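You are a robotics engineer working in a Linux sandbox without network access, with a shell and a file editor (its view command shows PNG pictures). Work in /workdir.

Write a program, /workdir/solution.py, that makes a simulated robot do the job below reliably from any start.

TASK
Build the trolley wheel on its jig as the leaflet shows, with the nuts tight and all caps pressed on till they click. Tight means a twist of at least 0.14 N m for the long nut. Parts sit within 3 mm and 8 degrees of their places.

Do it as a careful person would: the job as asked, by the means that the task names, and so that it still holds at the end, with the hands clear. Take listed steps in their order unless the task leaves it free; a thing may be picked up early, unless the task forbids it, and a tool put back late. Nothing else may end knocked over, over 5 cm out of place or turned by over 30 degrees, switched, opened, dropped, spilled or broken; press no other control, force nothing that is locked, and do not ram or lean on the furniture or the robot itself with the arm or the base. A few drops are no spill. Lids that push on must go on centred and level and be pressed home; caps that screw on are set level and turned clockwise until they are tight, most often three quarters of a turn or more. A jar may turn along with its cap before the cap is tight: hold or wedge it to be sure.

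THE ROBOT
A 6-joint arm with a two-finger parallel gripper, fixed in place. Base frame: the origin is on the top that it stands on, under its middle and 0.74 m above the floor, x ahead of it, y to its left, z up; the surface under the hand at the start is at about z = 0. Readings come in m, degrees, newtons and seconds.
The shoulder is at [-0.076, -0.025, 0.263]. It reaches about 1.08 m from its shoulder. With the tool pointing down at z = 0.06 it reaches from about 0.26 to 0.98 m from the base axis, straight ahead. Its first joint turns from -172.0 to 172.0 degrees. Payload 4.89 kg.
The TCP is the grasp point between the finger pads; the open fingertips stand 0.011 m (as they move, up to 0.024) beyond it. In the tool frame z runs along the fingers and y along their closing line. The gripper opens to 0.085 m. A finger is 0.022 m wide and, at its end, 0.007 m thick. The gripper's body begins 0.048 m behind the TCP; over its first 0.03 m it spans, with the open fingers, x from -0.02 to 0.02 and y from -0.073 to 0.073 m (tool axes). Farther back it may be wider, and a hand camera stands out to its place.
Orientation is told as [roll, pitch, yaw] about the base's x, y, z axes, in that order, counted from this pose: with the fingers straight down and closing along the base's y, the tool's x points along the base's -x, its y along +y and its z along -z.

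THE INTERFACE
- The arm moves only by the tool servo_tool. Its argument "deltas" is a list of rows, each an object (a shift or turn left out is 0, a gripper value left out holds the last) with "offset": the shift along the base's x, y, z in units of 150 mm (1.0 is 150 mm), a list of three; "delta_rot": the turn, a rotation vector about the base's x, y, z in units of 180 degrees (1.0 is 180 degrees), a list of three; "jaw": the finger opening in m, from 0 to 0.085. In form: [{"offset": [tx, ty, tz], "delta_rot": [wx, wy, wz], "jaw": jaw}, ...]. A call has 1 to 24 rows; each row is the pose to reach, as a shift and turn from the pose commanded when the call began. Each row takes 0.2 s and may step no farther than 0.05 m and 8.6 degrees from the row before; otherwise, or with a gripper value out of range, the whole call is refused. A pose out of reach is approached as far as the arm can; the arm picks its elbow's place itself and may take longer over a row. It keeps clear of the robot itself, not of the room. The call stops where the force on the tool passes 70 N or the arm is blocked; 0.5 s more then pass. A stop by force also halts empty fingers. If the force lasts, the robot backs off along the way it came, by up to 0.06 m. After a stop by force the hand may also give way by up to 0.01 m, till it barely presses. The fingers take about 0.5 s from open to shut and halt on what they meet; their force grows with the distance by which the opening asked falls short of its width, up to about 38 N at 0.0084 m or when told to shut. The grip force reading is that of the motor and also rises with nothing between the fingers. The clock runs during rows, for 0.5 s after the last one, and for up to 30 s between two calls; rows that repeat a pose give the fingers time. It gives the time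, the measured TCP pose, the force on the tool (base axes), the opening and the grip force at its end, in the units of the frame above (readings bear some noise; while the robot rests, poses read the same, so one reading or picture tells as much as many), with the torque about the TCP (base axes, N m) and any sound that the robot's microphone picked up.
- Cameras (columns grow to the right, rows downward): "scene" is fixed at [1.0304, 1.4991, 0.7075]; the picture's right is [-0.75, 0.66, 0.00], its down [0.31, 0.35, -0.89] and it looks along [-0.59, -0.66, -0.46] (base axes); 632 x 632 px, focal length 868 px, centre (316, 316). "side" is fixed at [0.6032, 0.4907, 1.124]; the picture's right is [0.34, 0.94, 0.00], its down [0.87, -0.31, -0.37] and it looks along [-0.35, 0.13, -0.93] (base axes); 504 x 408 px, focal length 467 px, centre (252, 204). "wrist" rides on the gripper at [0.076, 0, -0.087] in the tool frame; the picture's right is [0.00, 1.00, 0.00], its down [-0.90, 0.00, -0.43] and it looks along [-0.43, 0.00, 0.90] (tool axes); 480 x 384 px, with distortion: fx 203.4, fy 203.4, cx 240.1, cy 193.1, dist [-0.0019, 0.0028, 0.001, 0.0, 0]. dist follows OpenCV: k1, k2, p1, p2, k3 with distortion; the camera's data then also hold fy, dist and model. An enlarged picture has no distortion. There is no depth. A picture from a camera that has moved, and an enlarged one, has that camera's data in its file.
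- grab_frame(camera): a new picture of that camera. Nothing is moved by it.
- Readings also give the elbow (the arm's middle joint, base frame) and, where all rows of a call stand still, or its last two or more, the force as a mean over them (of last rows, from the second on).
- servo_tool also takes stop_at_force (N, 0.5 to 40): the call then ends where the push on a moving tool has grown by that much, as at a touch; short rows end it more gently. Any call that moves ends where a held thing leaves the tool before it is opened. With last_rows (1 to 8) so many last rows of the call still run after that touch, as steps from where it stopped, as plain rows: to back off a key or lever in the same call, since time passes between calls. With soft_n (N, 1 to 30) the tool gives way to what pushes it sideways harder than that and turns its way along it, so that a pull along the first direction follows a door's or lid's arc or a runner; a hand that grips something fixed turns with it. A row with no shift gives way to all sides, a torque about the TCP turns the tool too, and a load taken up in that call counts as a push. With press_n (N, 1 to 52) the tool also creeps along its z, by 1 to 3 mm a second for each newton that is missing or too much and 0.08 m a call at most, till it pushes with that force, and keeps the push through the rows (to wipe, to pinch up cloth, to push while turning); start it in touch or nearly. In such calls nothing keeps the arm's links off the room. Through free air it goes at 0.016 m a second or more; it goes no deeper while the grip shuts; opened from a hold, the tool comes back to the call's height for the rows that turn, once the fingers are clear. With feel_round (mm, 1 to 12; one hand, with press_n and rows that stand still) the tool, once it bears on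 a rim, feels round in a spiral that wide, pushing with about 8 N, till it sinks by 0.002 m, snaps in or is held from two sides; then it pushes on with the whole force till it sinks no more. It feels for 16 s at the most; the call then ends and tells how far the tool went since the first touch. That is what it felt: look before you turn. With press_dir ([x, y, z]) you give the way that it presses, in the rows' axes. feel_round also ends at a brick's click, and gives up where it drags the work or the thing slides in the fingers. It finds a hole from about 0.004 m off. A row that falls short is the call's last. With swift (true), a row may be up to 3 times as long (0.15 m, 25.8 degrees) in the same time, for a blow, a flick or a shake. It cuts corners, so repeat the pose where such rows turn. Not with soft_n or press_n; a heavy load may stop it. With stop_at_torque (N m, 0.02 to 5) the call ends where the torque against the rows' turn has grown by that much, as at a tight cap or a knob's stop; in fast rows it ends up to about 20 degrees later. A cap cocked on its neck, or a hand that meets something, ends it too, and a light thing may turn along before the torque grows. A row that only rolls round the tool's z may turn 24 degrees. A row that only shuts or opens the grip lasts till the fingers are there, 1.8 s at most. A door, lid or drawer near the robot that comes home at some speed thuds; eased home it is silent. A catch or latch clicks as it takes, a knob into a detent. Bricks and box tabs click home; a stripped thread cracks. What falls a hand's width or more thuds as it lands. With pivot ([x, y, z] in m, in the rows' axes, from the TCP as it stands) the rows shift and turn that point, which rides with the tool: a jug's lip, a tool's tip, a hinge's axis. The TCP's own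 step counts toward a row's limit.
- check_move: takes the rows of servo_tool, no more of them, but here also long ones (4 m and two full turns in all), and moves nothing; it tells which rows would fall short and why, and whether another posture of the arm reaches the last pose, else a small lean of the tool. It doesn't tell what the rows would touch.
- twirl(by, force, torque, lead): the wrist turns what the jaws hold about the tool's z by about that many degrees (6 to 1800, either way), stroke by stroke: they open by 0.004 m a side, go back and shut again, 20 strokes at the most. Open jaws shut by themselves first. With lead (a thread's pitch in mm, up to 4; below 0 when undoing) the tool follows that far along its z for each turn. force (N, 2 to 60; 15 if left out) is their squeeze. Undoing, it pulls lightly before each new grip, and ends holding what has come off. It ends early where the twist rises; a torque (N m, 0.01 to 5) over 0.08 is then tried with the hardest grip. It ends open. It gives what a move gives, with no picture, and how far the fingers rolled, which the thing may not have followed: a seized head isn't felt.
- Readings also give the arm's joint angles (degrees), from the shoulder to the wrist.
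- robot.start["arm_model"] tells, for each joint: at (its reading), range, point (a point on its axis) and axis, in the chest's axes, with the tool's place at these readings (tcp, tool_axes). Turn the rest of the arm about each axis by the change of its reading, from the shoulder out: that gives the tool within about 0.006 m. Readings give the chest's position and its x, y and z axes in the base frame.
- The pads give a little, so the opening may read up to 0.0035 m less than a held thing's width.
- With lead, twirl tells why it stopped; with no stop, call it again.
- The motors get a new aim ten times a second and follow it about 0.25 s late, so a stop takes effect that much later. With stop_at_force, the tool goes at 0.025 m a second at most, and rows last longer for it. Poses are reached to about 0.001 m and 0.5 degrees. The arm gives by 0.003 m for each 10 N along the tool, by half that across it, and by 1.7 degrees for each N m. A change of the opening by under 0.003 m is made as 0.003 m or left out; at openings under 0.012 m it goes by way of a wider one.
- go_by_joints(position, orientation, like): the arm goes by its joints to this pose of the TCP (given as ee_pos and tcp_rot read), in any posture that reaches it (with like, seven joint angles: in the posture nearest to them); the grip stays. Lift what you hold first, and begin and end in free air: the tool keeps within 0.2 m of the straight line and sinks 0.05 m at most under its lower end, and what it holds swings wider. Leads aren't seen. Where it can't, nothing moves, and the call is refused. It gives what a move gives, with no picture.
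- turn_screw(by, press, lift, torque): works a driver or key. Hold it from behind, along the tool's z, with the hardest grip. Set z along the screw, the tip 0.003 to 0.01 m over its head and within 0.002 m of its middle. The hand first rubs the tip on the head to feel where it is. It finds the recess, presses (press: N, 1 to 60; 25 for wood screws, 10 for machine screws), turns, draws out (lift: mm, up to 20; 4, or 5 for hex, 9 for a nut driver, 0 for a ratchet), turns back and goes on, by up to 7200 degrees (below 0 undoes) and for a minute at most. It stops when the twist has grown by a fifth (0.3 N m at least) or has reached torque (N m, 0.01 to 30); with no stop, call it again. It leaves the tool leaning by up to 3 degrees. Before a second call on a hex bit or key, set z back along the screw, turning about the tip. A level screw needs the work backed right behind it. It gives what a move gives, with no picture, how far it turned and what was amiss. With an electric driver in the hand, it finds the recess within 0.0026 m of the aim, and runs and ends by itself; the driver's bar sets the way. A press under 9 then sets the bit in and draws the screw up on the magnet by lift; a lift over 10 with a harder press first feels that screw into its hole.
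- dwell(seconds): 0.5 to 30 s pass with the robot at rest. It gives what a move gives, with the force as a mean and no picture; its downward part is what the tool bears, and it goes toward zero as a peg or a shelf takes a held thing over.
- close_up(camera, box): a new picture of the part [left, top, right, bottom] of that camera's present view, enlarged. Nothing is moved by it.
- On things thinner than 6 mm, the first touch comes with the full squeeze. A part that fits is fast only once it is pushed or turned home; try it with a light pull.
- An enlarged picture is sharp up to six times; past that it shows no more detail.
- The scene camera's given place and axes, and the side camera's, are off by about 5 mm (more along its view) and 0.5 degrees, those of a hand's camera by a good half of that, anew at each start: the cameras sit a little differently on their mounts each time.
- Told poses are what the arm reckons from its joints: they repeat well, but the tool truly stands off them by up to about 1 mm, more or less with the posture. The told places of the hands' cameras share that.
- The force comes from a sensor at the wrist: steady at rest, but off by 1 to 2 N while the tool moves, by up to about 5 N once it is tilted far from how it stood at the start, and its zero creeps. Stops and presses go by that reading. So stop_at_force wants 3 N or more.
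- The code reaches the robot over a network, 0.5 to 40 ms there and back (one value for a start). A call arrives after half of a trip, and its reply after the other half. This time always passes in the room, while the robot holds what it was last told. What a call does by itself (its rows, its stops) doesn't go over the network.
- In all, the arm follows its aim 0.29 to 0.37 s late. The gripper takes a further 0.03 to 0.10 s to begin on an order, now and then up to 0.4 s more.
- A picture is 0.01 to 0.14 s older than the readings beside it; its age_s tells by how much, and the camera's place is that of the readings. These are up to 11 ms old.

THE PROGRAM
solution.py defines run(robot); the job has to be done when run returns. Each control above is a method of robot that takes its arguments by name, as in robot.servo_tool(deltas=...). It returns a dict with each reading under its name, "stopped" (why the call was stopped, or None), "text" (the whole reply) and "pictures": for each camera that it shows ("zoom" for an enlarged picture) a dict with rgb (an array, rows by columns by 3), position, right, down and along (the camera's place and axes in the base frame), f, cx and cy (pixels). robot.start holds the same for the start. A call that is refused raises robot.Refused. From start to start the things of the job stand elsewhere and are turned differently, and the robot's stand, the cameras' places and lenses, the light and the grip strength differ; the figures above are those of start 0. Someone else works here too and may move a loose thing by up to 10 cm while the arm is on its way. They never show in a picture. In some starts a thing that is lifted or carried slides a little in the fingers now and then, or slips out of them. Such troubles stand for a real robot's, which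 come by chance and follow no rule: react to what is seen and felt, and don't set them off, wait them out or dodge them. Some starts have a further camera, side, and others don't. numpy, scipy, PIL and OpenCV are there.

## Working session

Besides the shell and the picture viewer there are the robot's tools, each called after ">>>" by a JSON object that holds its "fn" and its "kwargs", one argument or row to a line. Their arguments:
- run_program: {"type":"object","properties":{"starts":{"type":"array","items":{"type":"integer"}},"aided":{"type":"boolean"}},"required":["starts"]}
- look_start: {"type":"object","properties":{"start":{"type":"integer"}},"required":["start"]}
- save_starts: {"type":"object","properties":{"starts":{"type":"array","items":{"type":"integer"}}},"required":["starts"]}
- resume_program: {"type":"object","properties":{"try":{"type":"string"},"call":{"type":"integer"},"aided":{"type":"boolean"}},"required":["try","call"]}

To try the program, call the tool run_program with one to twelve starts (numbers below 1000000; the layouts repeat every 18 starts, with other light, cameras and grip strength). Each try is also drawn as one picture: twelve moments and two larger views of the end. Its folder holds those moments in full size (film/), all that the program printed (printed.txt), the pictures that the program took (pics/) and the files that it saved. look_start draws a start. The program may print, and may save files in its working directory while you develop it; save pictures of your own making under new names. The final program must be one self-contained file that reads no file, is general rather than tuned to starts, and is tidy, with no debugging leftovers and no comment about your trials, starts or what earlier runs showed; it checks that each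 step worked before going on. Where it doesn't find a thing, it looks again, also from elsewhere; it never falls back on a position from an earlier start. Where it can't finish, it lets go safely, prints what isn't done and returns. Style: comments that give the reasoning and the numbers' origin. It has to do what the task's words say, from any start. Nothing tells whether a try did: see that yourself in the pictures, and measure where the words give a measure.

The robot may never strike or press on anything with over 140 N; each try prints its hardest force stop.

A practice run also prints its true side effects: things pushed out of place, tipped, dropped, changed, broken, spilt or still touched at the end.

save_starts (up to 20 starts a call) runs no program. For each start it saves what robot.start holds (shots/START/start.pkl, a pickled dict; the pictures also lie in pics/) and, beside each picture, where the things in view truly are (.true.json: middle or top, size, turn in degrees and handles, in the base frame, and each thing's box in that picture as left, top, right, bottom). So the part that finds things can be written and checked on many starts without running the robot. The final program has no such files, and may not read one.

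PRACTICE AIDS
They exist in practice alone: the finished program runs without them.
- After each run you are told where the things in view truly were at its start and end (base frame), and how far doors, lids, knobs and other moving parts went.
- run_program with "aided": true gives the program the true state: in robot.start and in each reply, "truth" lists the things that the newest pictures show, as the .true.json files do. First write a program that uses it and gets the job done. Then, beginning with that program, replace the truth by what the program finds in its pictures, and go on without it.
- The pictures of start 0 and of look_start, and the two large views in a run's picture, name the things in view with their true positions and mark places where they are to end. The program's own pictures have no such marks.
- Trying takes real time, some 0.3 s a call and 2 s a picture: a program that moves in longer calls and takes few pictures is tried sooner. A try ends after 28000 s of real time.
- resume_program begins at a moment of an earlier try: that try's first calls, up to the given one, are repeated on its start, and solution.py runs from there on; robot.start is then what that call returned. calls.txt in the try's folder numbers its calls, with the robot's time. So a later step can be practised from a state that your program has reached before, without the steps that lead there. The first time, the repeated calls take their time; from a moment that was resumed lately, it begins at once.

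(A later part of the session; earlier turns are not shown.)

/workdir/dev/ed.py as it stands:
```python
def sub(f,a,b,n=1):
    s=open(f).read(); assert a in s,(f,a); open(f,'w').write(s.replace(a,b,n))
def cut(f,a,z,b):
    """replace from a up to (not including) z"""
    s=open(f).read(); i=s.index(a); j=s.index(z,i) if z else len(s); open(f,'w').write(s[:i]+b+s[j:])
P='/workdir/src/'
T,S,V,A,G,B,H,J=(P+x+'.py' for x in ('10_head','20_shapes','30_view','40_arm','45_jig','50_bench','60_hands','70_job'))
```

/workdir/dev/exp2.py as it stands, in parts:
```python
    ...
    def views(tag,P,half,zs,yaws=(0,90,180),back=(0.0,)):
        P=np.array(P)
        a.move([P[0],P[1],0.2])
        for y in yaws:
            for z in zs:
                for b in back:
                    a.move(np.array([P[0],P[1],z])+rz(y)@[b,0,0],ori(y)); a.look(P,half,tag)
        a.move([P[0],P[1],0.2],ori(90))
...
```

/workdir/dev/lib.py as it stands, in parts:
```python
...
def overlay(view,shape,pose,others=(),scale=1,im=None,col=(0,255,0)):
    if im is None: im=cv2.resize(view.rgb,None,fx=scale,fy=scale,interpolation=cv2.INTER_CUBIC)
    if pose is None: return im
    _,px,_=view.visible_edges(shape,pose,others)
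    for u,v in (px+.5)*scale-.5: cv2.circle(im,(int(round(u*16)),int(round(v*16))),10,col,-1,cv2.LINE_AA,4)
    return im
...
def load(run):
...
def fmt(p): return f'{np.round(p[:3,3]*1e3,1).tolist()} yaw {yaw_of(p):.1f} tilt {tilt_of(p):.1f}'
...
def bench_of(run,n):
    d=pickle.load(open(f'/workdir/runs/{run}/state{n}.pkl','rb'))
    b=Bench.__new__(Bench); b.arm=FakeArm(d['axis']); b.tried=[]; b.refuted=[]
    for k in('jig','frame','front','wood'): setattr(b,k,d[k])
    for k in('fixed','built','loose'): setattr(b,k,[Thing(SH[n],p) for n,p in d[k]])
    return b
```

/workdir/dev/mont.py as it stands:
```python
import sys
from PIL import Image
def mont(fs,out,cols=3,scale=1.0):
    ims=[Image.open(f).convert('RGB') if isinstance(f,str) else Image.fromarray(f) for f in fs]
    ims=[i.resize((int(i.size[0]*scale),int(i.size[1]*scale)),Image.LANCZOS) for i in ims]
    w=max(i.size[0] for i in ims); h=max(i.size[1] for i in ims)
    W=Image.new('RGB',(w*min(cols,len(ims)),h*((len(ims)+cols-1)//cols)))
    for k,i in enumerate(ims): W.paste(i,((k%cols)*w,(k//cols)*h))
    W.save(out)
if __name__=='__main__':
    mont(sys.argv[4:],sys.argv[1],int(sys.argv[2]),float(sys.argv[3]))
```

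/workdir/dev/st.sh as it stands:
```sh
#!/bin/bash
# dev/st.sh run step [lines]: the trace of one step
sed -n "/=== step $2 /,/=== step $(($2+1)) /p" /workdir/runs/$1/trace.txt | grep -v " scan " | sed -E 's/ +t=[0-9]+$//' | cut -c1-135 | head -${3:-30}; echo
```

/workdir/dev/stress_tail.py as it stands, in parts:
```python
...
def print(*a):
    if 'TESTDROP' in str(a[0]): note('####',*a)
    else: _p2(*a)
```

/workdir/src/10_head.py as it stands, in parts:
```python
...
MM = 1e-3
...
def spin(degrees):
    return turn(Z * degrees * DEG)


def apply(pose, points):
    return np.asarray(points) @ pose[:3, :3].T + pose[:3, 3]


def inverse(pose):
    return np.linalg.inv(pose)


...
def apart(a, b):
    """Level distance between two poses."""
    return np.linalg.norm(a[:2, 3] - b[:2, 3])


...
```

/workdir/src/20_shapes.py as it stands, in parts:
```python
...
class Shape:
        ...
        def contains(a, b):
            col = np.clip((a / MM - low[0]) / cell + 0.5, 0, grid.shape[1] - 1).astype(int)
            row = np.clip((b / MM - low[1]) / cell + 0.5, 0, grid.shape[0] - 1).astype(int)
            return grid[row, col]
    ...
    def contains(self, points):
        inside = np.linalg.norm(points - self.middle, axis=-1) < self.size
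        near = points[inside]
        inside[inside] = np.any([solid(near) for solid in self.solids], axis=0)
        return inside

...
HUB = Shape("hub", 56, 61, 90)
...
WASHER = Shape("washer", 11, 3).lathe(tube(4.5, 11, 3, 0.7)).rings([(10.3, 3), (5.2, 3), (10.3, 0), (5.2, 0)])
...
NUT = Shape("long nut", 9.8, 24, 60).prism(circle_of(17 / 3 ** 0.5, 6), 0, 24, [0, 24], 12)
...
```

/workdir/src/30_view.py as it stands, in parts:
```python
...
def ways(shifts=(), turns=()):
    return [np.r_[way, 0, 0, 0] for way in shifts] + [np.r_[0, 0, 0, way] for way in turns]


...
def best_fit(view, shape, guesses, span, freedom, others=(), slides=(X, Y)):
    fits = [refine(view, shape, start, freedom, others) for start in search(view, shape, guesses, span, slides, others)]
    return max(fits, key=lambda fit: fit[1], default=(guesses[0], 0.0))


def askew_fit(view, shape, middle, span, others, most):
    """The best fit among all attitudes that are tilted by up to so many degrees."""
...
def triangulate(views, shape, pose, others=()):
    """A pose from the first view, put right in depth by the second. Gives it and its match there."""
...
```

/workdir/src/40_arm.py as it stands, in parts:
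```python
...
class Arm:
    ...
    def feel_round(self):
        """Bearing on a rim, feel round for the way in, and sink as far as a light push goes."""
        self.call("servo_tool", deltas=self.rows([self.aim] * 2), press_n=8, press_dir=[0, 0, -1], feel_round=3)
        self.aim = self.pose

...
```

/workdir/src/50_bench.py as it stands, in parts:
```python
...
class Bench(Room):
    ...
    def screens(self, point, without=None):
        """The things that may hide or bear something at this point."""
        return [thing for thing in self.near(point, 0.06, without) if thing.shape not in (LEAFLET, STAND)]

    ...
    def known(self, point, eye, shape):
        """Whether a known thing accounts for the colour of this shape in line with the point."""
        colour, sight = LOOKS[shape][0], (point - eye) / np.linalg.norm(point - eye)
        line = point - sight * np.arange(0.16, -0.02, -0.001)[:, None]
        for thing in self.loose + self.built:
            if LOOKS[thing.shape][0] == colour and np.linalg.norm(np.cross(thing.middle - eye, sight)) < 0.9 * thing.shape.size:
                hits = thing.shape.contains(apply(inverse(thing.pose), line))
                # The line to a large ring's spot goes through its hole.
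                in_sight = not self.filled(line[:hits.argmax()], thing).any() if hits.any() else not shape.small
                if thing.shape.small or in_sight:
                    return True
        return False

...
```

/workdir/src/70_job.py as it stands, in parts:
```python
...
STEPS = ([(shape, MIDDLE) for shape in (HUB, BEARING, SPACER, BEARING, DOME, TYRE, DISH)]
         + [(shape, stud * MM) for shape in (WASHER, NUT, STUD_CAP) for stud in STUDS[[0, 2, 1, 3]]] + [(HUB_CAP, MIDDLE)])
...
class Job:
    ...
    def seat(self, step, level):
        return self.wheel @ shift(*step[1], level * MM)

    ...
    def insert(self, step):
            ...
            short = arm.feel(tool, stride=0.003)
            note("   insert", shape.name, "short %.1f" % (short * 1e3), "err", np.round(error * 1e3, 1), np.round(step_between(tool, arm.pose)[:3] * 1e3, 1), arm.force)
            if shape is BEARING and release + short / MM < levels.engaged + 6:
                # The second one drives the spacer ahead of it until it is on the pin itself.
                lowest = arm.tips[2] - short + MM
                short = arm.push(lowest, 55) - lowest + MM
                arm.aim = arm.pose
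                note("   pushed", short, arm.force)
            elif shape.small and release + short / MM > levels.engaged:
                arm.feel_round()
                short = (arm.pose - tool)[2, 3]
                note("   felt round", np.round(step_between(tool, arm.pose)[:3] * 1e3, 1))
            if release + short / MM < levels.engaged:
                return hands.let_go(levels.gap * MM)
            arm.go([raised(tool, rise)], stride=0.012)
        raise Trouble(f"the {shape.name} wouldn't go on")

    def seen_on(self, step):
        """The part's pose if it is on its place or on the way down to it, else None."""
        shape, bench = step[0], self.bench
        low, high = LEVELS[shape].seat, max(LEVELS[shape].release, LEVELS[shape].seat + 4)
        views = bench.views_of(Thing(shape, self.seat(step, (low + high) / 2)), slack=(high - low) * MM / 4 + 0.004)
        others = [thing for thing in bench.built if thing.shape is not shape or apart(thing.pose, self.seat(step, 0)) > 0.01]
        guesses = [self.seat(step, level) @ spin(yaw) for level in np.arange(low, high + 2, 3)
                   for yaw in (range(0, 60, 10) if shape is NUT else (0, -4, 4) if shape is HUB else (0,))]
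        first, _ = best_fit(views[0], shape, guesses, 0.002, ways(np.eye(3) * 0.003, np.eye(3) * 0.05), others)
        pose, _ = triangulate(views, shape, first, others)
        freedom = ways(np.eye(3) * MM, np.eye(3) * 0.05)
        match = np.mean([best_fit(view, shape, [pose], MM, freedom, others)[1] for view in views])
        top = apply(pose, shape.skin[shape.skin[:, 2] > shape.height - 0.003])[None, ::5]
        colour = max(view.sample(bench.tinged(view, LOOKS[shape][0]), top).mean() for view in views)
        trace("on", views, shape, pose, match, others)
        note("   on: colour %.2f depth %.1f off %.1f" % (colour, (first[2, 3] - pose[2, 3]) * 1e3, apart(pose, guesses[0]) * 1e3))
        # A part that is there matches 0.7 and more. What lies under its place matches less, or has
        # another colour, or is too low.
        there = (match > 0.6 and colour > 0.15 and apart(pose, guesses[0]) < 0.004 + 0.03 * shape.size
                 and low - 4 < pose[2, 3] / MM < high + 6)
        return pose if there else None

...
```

```bash
cd /workdir; grep -B1 "isn't where it was" runs/049_start37/trace.txt | cut -c1-120; grep -E "(scan|inspect) washer" runs/049_start37/trace.txt | awk '{for(i=1;i<=NF;i++) if($i~/^m=/){m=substr($i,3)+0; if(m>0.62) print}}' | cut -c1-100 | sed -n '6,60p'
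```

```text
  [261] inspect washer [199.2, 503.3, 82.9] yaw 30.5 tilt 34.2 m=0.63  t=115
#### Trying again: the washer isn't where it was.
--
  [992] inspect washer [198.6, 499.9, 84.2] yaw 60.0 tilt 28.6 m=0.64  t=355
#### Trying again: the washer isn't where it was.
--
  [2086] inspect washer [65.8, 861.1, -3.0] yaw -176.8 tilt 23.7 m=0.67  t=720
#### Trying again: the washer isn't where it was.
--
  [2283] inspect washer [64.0, 780.1, 2.3] yaw -119.9 tilt 30.5 m=0.69  t=783
#### Trying again: the washer isn't where it was.
  [74] scan washer [369.4, 653.7, 17.0] yaw -0.0 tilt 0.0 m=0.93  t=41
  [75] scan washer [321.2, 653.8, 17.0] yaw -0.0 tilt 0.0 m=0.97  t=41
  [76] scan washer [273.1, 654.0, 17.0] yaw -0.0 tilt 0.0 m=0.96  t=41
  [77] scan washer [224.9, 654.2, 17.0] yaw -0.0 tilt 0.0 m=0.77  t=42
  [117] inspect washer [271.7, 652.9, 17.0] yaw -0.0 tilt 0.0 m=0.99  t=64
  [122] inspect washer [223.6, 653.0, 17.0] yaw -0.0 tilt 0.0 m=0.98  t=65
  [172] inspect washer [320.0, 653.4, 17.0] yaw -0.0 tilt 0.0 m=0.98  t=80
  [181] inspect washer [367.9, 653.3, 16.5] yaw -0.0 tilt 0.0 m=0.87  t=82
  [192] scan washer [94.3, 712.4, -0.0] yaw -0.0 tilt 0.0 m=0.78  t=84
  [193] scan washer [201.5, 501.7, 86.0] yaw 0.0 tilt 0.0 m=0.66  t=85
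  [203] scan washer [203.8, 832.0, 0.0] yaw -0.0 tilt 0.0 m=0.90  t=93
  [236] inspect washer [193.3, 498.7, 78.6] yaw -257.0 tilt 57.5 m=0.74  t=105
  [240] inspect washer [202.6, 502.4, 83.5] yaw -0.2 tilt 34.4 m=0.63  t=109
  [244] inspect washer [438.0, 254.6, 4.3] yaw -239.7 tilt 84.3 m=0.75  t=111
  [260] scan washer [201.4, 500.9, 86.0] yaw 0.0 tilt 0.0 m=0.73  t=113
  [261] inspect washer [199.2, 503.3, 82.9] yaw 30.5 tilt 34.2 m=0.63  t=115
  [266] scan washer [94.3, 712.1, -0.0] yaw -0.0 tilt 0.0 m=0.78  t=116
  [276] scan washer [204.1, 832.2, -0.0] yaw -0.0 tilt 0.0 m=0.90  t=125
  [336] scan washer [201.2, 499.3, 86.0] yaw -0.0 tilt 0.0 m=0.64  t=145
  [376] inspect washer [205.0, 500.4, 80.3] yaw -104.2 tilt 39.2 m=0.76  t=154
  [437] scan washer [402.7, 722.0, -0.0] yaw -0.0 tilt 0.0 m=0.63  t=167
  [459] inspect washer [92.2, 711.4, -0.0] yaw -0.0 tilt 0.0 m=1.00  t=176
  [468] inspect washer [203.4, 831.4, -0.0] yaw -0.0 tilt 0.0 m=0.95  t=178
  [509] scan washer [199.7, 499.8, 86.0] yaw -0.0 tilt 0.0 m=0.65  t=196
  [523] inspect washer [208.3, 504.2, 77.8] yaw -68.5 tilt 59.4 m=0.79  t=202
  [594] inspect washer [196.4, 494.0, 79.0] yaw -206.5 tilt 56.9 m=0.66  t=221
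  [647] scan washer [263.9, 463.1, 52.5] yaw -0.0 tilt 0.0 m=0.63  t=233
  [658] scan washer [361.7, 448.2, -0.0] yaw -0.0 tilt 0.0 m=0.65  t=234
  [763] scan washer [382.4, 638.2, 0.0] yaw 0.0 tilt 0.0 m=0.63  t=279
  [798] inspect washer [198.3, 502.1, 84.0] yaw 42.8 tilt 56.0 m=0.66  t=293
  [853] scan washer [394.1, 713.6, -0.0] yaw -0.0 tilt 0.0 m=0.69  t=301
  [992] inspect washer [198.6, 499.9, 84.2] yaw 60.0 tilt 28.6 m=0.64  t=355
  [1071] scan washer [201.0, 500.7, 86.0] yaw -0.0 tilt 0.0 m=0.67  t=385
  [1163] scan washer [261.2, 462.4, 54.0] yaw 0.0 tilt 0.0 m=0.64  t=404
  [1175] scan washer [219.3, 772.5, -0.0] yaw -0.0 tilt 0.0 m=0.65  t=405
  [1191] scan washer [201.4, 500.3, 86.0] yaw -0.0 tilt 0.0 m=0.63  t=414
  [1263] scan washer [201.1, 500.9, 86.0] yaw 0.0 tilt 0.0 m=0.65  t=445
  [1280] scan washer [382.3, 638.2, -0.0] yaw 0.0 tilt 0.0 m=0.67  t=447
  [1309] inspect washer [204.2, 504.7, 84.0] yaw -16.9 tilt 62.2 m=0.68  t=454
  [1436] inspect washer [437.1, 777.8, 18.0] yaw 78.5 tilt 84.6 m=0.76  t=504
  [1456] scan washer [201.1, 501.0, 86.0] yaw 0.0 tilt 0.0 m=0.73  t=506
  [1562] scan washer [361.8, 448.5, -0.0] yaw -0.0 tilt 0.0 m=0.65  t=530
  [1581] scan washer [201.4, 500.0, 86.0] yaw 0.0 tilt 0.0 m=0.63  t=541
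  [1621] inspect washer [204.6, 505.3, 78.5] yaw -42.0 tilt 38.4 m=0.69  t=558
  [1772] scan washer [201.2, 499.9, 85.5] yaw 0.0 tilt 0.0 m=0.63  t=604
  [1819] inspect washer [195.4, 505.1, 81.9] yaw 51.6 tilt 54.4 m=0.73  t=630
  [1841] scan washer [200.9, 500.8, 86.0] yaw 0.0 tilt 0.0 m=0.71  t=634
  [1880] scan washer [210.9, 762.4, -0.0] yaw -0.0 tilt 0.0 m=0.63  t=639
  [1942] scan washer [263.2, 463.2, 53.0] yaw 0.0 tilt 0.0 m=0.64  t=659
  [1967] inspect washer [61.3, 782.2, 4.3] yaw 60.2 tilt 35.3 m=0.71  t=670
  [2017] inspect washer [204.4, 501.8, 82.2] yaw -149.2 tilt 24.4 m=0.66  t=691
  [2080] inspect washer [195.7, 493.3, 76.1] yaw -205.7 tilt 59.2 m=0.67  t=716
  [2082] inspect washer [192.3, 499.2, 78.8] yaw -257.0 tilt 58.7 m=0.65  t=718
  [2084] inspect washer [65.5, 860.7, 0.4] yaw -174.7 tilt 22.7 m=0.83  t=719
  [2086] inspect washer [65.8, 861.1, -3.0] yaw -176.8 tilt 23.7 m=0.67  t=720
```

```bash
cd /workdir && dev/st.sh 049_start41 3 22; dev/st.sh 049_start42 3 30; grep -B8 -A3 "not on the hub cap" runs/049_start42/trace.txt | cut -c1-130; grep "!!" runs/049_start43/trace.txt | cut -c1-140
```

```text
=== step 3 bearing clock 320 call 247
  [75] inspect bearing [357.5, 380.4, 0.0] yaw 0.2 tilt 0.0 m=0.91
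  [77] glance bearing [357.3, 380.7, 0.0] yaw 0.4 tilt 0.0 m=0.87
   down [-0.2 -0.4  0.4] cost 0.0
  [78] held bearing [357.1, 380.2, 27.7] yaw 0.4 tilt 0.4 m=0.97
   held d [ 0.  -0.2  0.3] rot [ 0.1  0.4 -0. ] w 27.5
  [79] held bearing [200.6, 499.5, 100.8] yaw 0.4 tilt 0.2 m=0.93
   held d [-0.  -0.2  0.4] rot [-0.   0.2  0. ] w 27.5
  [80] wheel hub [199.7, 499.9, 45.5] yaw 45.4 tilt 0.0 m=0.85
   insert bearing short 4.8 err [-0.6  0.2  0. ] [-0.3  0.1  4.7] [-0.1  0.1  0. ]
   pushed -6.238441795393488e-05 [-0.67 -1.92 17.27]
  [81] on bearing [200.7, 501.2, 83.8] yaw 45.4 tilt 0.6 m=0.53
   on: colour 0.38 depth -5.9 off 1.7
#### Trying again: the bearing isn't on the wheel.
  [83] on bearing [200.2, 501.1, 90.0] yaw 45.4 tilt 1.1 m=0.96
   on: colour 0.33 depth -8.6 off 1.4
   press touch 100.7 level 92.5 
   press touch 92.7 level 85.5 
   !! servo_tool stopped in row 3: the held thing left the tool; the commanded pose is now the measured one
   press touch 86.7 level 86.7 
  [85] wheel hub [200.1, 499.8, 45.5] yaw 45.4 tilt 0.0 m=0.85
=== step 4 lower rim half clock 417 call 325

=== step 3 bearing clock 292 call 233
  [64] inspect bearing [392.5, 363.6, 0.0] yaw 0.2 tilt 0.0 m=0.94
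  [66] glance bearing [392.1, 363.6, -0.0] yaw 0.4 tilt 0.0 m=0.88
   down [0.  0.  0.2] cost 2.0123637985610307e-07
  [67] held bearing [392.6, 363.8, 27.9] yaw 0.4 tilt 0.3 m=0.99
   held d [-0.6 -0.2  0.5] rot [-0.  -0.3  0. ] w 27.6
  [68] held bearing [199.7, 500.4, 100.9] yaw 10.2 tilt 0.2 m=0.98
   held d [ 0.   0.3 -0. ] rot [ 0.1  0.2 -0. ] w 27.6
  [69] wheel hub [199.8, 500.8, 45.5] yaw 45.0 tilt 0.0 m=0.85
   insert bearing short 4.5 err [-0.2  0.5  0. ] [ 0.1 -0.1  4.5] [ 0.9 -1.4  1. ]
   pushed 0.00012043669434841277 [ 0.34 -2.17 17.52]
  [70] on bearing [201.6, 500.3, 83.0] yaw 45.0 tilt 3.0 m=0.45
   on: colour 0.38 depth -4.7 off 1.7
#### Trying again: the bearing isn't on the wheel.
  [72] on bearing [199.2, 500.7, 84.0] yaw 45.0 tilt 0.7 m=0.47
   on: colour 0.36 depth -5.2 off 0.9
  [107] inspect bearing [195.7, 500.3, 63.5] yaw -0.0 tilt 0.0 m=0.40
  [109] inspect bearing [202.6, 504.8, 91.4] yaw -29.9 tilt 30.1 m=0.45
  [111] inspect bearing [384.5, 598.2, -1.8] yaw -240.0 tilt 32.5 m=0.52
  [113] inspect bearing [64.9, 536.5, 30.4] yaw -214.3 tilt 88.4 m=0.44
  [115] inspect bearing [312.9, 431.3, 40.0] yaw -45.3 tilt 90.1 m=0.35
  [117] inspect bearing [143.0, 747.8, -7.1] yaw -150.3 tilt 35.3 m=0.44
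#### Trying again: no bearing is to be seen.
  [119] on bearing [200.4, 500.7, 91.7] yaw 45.0 tilt 1.2 m=0.96
   on: colour 0.32 depth 0.9 off 0.6
   press touch 100.8 level 92.9 
   press touch 93.0 level 85.9 
   !! servo_tool stopped in row 3: the held thing left the tool; the commanded pose is now the measured one
   press touch 86.2 level 86.2 
  [121] wheel hub [199.9, 500.5, 45.5] yaw 45.0 tilt 0.0 m=0.90

   down [ 0.2 -0.5 -0.5] cost 2.4646322079509747e-07
  [133] held washer [270.4, 652.7, 45.5] yaw 0.1 tilt 0.4 m=1.00  t=87
   held d [-0.2 -0.3 -0.1] rot [-0.2  0.4  0. ] w 21.9
  [134] held washer [79.3, 699.5, 32.1] yaw 14.7 tilt 0.5 m=0.99  t=87
   held d [ 0.4 -0.2 -0. ] rot [ 0.1  0.  -0. ] w 21.9
  [135] inspect hub cap [86.8, 439.6, 0.0] yaw -0.3 tilt 0.0 m=0.89  t=88
  [137] glance hub cap [86.9, 439.9, 0.0] yaw -0.5 tilt 0.0 m=0.78  t=88
   down [-0.  -0.  -0.2] cost 2.0123637985610307e-07
#### Trying again: the fingers shut to 0.0381 m, not on the hub cap.
  [138] on tyre [199.2, 500.4, 29.1] yaw 45.0 tilt 5.0 m=0.23  t=89
   on: colour 0.04 depth 13.1 off 0.8
  [140] scan hub cap [26.1, 472.0, 0.0] yaw -0.0 tilt 0.0 m=0.95  t=89
   !! servo_tool stopped in row 6: the held thing left the tool; the commanded pose is now the measured one
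   !! servo_tool stopped in row 3: the held thing left the tool; the commanded pose is now the measured one
   !! servo_tool stopped in row 3: the force on the tool passed its limit at 70 N (the readings are from after the stop); the commanded pose
   !! servo_tool stopped in row 3: the held thing left the tool; the commanded pose is now the measured one
   !! servo_tool stopped in row 3: the held thing left the tool; the commanded pose is now the measured one
   !! servo_tool stopped in row 3: the held thing left the tool; the commanded pose is now the measured one
   !! twirl the twist at the wrist rose to the torque asked for
   !! twirl the twist at the wrist rose to the torque asked for
   !! twirl the twist at the wrist rose to the torque asked for
   !! twirl the twist at the wrist rose to the torque asked for
   !! servo_tool stopped in row 2: it sank and bears again, or is held from two sides; the commanded pose is now the measured one
```

```bash
cd /workdir/dev && python3 - <<'E'
from ed import *
cut(J,'        guesses = [self.seat(step, level) @ spin(yaw) for level in np.arange(low, high + 2, 3)','        pose, _ = triangulate(','''        yaws = {NUT: range(0, 60, 10), HUB: (0, -4, 4)}.get(shape, (0,))
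        # Each level gets a fit of its own: at a wrong one, rings are taken for their neighbours.
        first, _ = max((best_fit(views[0], shape, [self.seat(step, level) @ spin(yaw) for yaw in yaws], 0.002,
                                 ways(np.eye(3) * 0.003, np.eye(3) * 0.05), others)
                        for level in np.arange(low, high + 5, 3)), key=lambda fit: fit[1])
''')
sub(J,'apart(pose, guesses[0]) * 1e3))','apart(pose, self.seat(step, 0)) * 1e3))')
sub(J,'''apart(pose, guesses[0]) < 0.004 + 0.03 * shape.size
                 and low - 4 < pose[2, 3] / MM < high + 6)''','''apart(pose, self.seat(step, 0)) < 0.004 + 0.03 * shape.size
                 and low - 4 < pose[2, 3] / MM < high + 8)''')
sub(J,'''            elif shape.small and release + short / MM > levels.engaged:
                arm.feel_round()''','''            elif shape.small and shape is not WASHER and release + short / MM > levels.engaged:
                arm.feel_round()  # its 8 N would tip a washer out of the fingers''')
sub(B,'''                hits = thing.shape.contains(apply(inverse(thing.pose), line))
''','''                local = apply(inverse(thing.pose), line)
                hits = thing.shape.contains(local)
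                if thing.shape is HUB:  # the pin and the bearing in its bore are steel, too
                    hits |= (np.hypot(local[:, 0], local[:, 1]) < 0.016) & (local[:, 2] < 0.048)
''')
E
cat > t.py <<'E'
from lib import *
import time
for run,n,st in (('049_start41',81,3),('049_start42',70,3),('049_start42',72,3),('049_start42',119,3),('049_start34',184,11),('049_start37',187,8),('049_start37',465,8),('048_start11',83,3),('048_start11',162,3),('048_start13',803,15),('042_start25',132,6)):
    e=load(run)[n]; b=bench_of(run,st); d=pickle.load(open(f'../runs/{run}/state{st}.pkl','rb'))
    j=Job.__new__(Job); j.bench=b; j.arm=b.arm; j.wheel=d['wheel']; b.views_of=lambda *a,**k:e['views']
    import lib; lib.trace=lambda tag,v,s,p,m,o:print(run,n,s.name,fmt(p),round(m,2),end=' ')
    step=min((s for s in STEPS if s[0] is e['shape']),key=lambda s:apart(j.seat(s,0),e['pose']))
    t=time.time(); r=j.seen_on(step); print(r is not None,round(time.time()-t,1))
e=load('049_start37')[187]; b=bench_of('049_start37',8); v=e['views']; others=b.screens(np.array([.188,.474,.08]))
ims=[]
for mid in ([.188,.474,.072],[.195,.468,.072],[.18,.478,.072]):
    p,m=askew_fit(v[0],WASHER,np.array(mid),0.0113,others,90); p,m2=triangulate(v,WASHER,p,others); print(fmt(p),m,m2)
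    ims+=[overlay(v[0],WASHER,p,others),overlay(v[1],WASHER,p,others)]
cv2.imwrite('../tmp/a.png',np.vstack([np.hstack(ims[0::2]),np.hstack(ims[1::2])])[...,::-1])
E
python3 t.py
```

```text
049_start41 81 bearing [199.3, 500.5, 92.1] yaw 45.4 tilt 2.4 0.96 True 1.1
049_start42 70 bearing [200.2, 500.6, 91.5] yaw 45.1 tilt 1.2 0.95 True 1.1
049_start42 72 bearing [200.5, 500.8, 92.1] yaw 45.1 tilt 1.1 0.96 True 1.1
049_start42 119 bearing [200.4, 500.7, 91.7] yaw 45.1 tilt 1.4 0.96 True 1.1
049_start34 184 long nut [119.2, 469.3, 79.2] yaw 88.0 tilt 0.1 0.96 True 1.8
049_start37 187 washer [167.8, 468.2, 78.0] yaw 45.0 tilt 0.6 0.14 False 0.7
049_start37 465 washer [169.4, 468.4, 68.7] yaw 45.0 tilt 0.2 0.94 True 0.6
048_start11 83 bearing [200.8, 499.9, 64.5] yaw 44.9 tilt 1.2 0.83 False 1.1
048_start11 162 bearing [199.6, 501.3, 76.7] yaw 44.9 tilt 3.8 0.37 False 1.2
048_start13 803 stud cap [170.1, 530.2, 85.2] yaw 44.9 tilt 9.0 0.36 False 0.6
042_start25 132 upper rim half [197.9, 500.1, 64.8] yaw 45.4 tilt 1.0 0.46 False 0.9
[186.2, 474.7, 77.7] yaw 0.0 tilt 0.6 0.0 0.11229515075683594
[190.0, 479.0, 75.7] yaw 30.0 tilt 78.5 0.47425857186317444 0.3629555106163025
[180.0, 478.0, 70.5] yaw 0.0 tilt 0.0 0.0 0.0
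```

View /workdir/tmp/a.png

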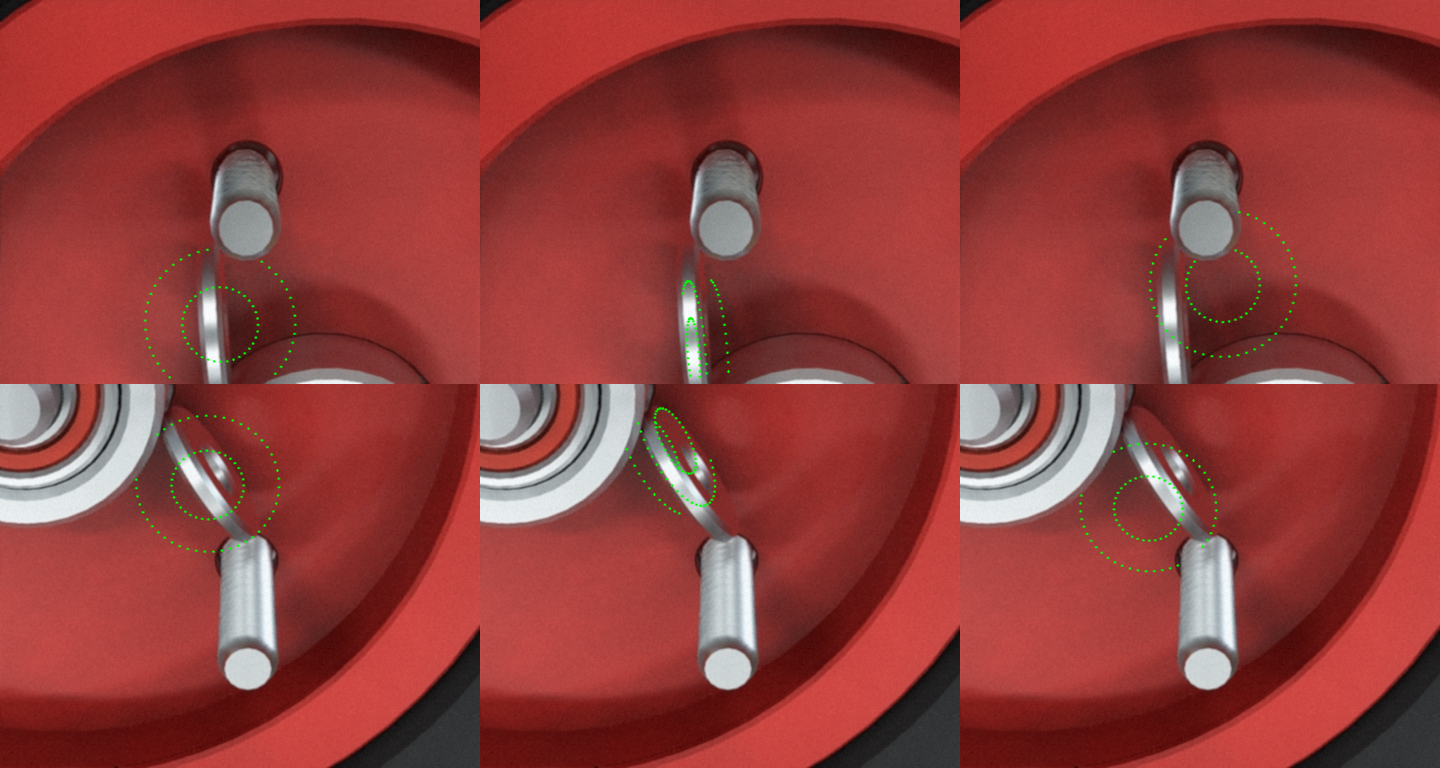

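```bash
cd /workdir && cat > dev/final.sh <<'E'
#!/bin/bash
cd /workdir; cat src/*.py | grep -vE '^\s+(trace|note)\(' | python3 -c "import sys;sys.stdout.write(sys.stdin.read().rstrip()+'\n')" > solution.py; python3 -m py_compile solution.py
E
chmod +x dev/final.sh; dev/final.sh; awk 'length>120{print NR": "length": "$0}' solution.py; python3 -c "import pyflakes" ; python3 -c "import pycodestyle"; which ruff flake8 pylint; wc solution.py
```

```text
462: 124:     second, match = best_fit(views[1], shape, [pose], 0.01, ALL_WAYS, others, (sight, 0.25 * aside / np.linalg.norm(aside)))
796: 121:     return np.array([(-0.011, 0.011, inner, outer + 0.007, tips), (-0.0075, 0.0075, inner, outer + 0.0135, tips - 0.005),
884: 130:                 cost += 6 * sum(np.linalg.norm((tool - option.tool)[:3, 3]) < 0.006 and abs(tool[:, 1] @ option.tool[:, 1]) > 0.95
970: 122: TILTS = {NUT: 90, SPACER: 90, BEARING: 90, WASHER: 60, STUD_CAP: 180, HUB_CAP: 180, HUB: 60, DOME: 60, DISH: 60, TYRE: 60}
1033: 126:             patches[np.linalg.norm((view.on_level(view.project(grid), 0.05) - self.jig[:3, 3])[..., :2], axis=-1) < 0.058] = 0
1100: 128:             if LOOKS[thing.shape][0] == colour and np.linalg.norm(np.cross(thing.middle - eye, sight)) < 0.9 * thing.shape.size:
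1155: 129:                                                                yaw_of(self.frame) + yaw + aside, 30)) for aside in (0, -20, 20)])
1164: 129:                              (0.12, self.outlooks(((0.2, -1), (0, -1), (-0.05, 1), (0.15, 1), (0.4, 1)))), (0.12, self.peeks())):
1214: 128:         lanes = [Thing(DISH, shift(*place)) for other in self.loose if other.shape is DISH for place in self.lane(other).places]
1215: 121:         points = np.vstack([other.skin[::3, :2] for other in self.near(spots[0], 2) + lanes if other.shape is not STAND])
1268: 123:                 cost = 3 * by_ends + abs(lean) / 8 + abs(slide) / 2 + (5 - depth) * (1 if by_ends else 2) + spreads[spread]
1269: 127:                 options.append(Option(cost, tips_at(point, bearing_of(axis) + yaw, lean, width), width + spread, width, thing))
1333: 125:             arm.call("servo_tool", deltas=arm.rows([pressed := raised(arm.pose, -0.01 if shape is WASHER else -0.0025)] * 2))
1353: 125:         points, middle = apply(start, np.vstack([held.skin, hand_points(self.width, self.width)])), apply(start, held.middle)
1360: 121:             way = max(way, away * ((over[:, :2] @ away).max() - (under[:, :2] @ away).min() + 0.022), key=np.linalg.norm)
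1384: 125:              "rot", np.round(arm.pose[:3, :3].T @ step_between(expected, pose)[3:] / DEG, 1), "w %.1f" % (arm.opening * 1e3))
1468: 131:             option = (self.bench.choose(grasps(thing, (0, -30, 25, 38, -50), (0, -4, 4, -8, 8), hold), thing) or self.bench.choose(
1501: 128:         return max(ways_out, key=lambda way: hurdles.query(np.linspace(middle, middle + 2 * way[:3], 8) * [1, 1, 0.3])[0].sum())
1508: 127:         options = [Option(abs(lean) / 8 + np.hypot(*offset) / 2, top @ shift(*offset * MM) @ tips_at(np.zeros(3), yaw, lean, 0)
1514: 127:             options = [option._replace(tool=inverse(there) @ option.tool, cost=option.cost - 20) for option in clear] + options
1601: 123:          + [(shape, stud * MM) for shape in (WASHER, NUT, STUD_CAP) for stud in STUDS[[0, 2, 1, 3]]] + [(HUB_CAP, MIDDLE)])
1624: 123:         guesses = [hub.pose] if capped else [raised(self.bench.jig, hub.pose[2, 3]) @ spin(yaw) for yaw in range(-6, 7, 2)]
1696: 125:         others = [thing for thing in bench.built if thing.shape is not shape or apart(thing.pose, self.seat(step, 0)) > 0.01]
  1885  12668 101135 solution.pySorry: IndentationError: unexpected indent (solution.py, line 1384)Traceback (most recent call last):
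  File "<string>", line 1, in <module>
    import pyflakes
ModuleNotFoundError: No module named 'pyflakes'
Traceback (most recent call last):
  File "<string>", line 1, in <module>
    import pycodestyle
ModuleNotFoundError: No module named 'pycodestyle'
which: no ruff in (/usr/local/sbin:/usr/local/bin:/usr/sbin:/usr/bin:/sbin:/bin)
which: no flake8 in (/usr/local/sbin:/usr/local/bin:/usr/sbin:/usr/bin:/sbin:/bin)
which: no pylint in (/usr/local/sbin:/usr/local/bin:/usr/sbin:/usr/bin:/sbin:/bin)
```

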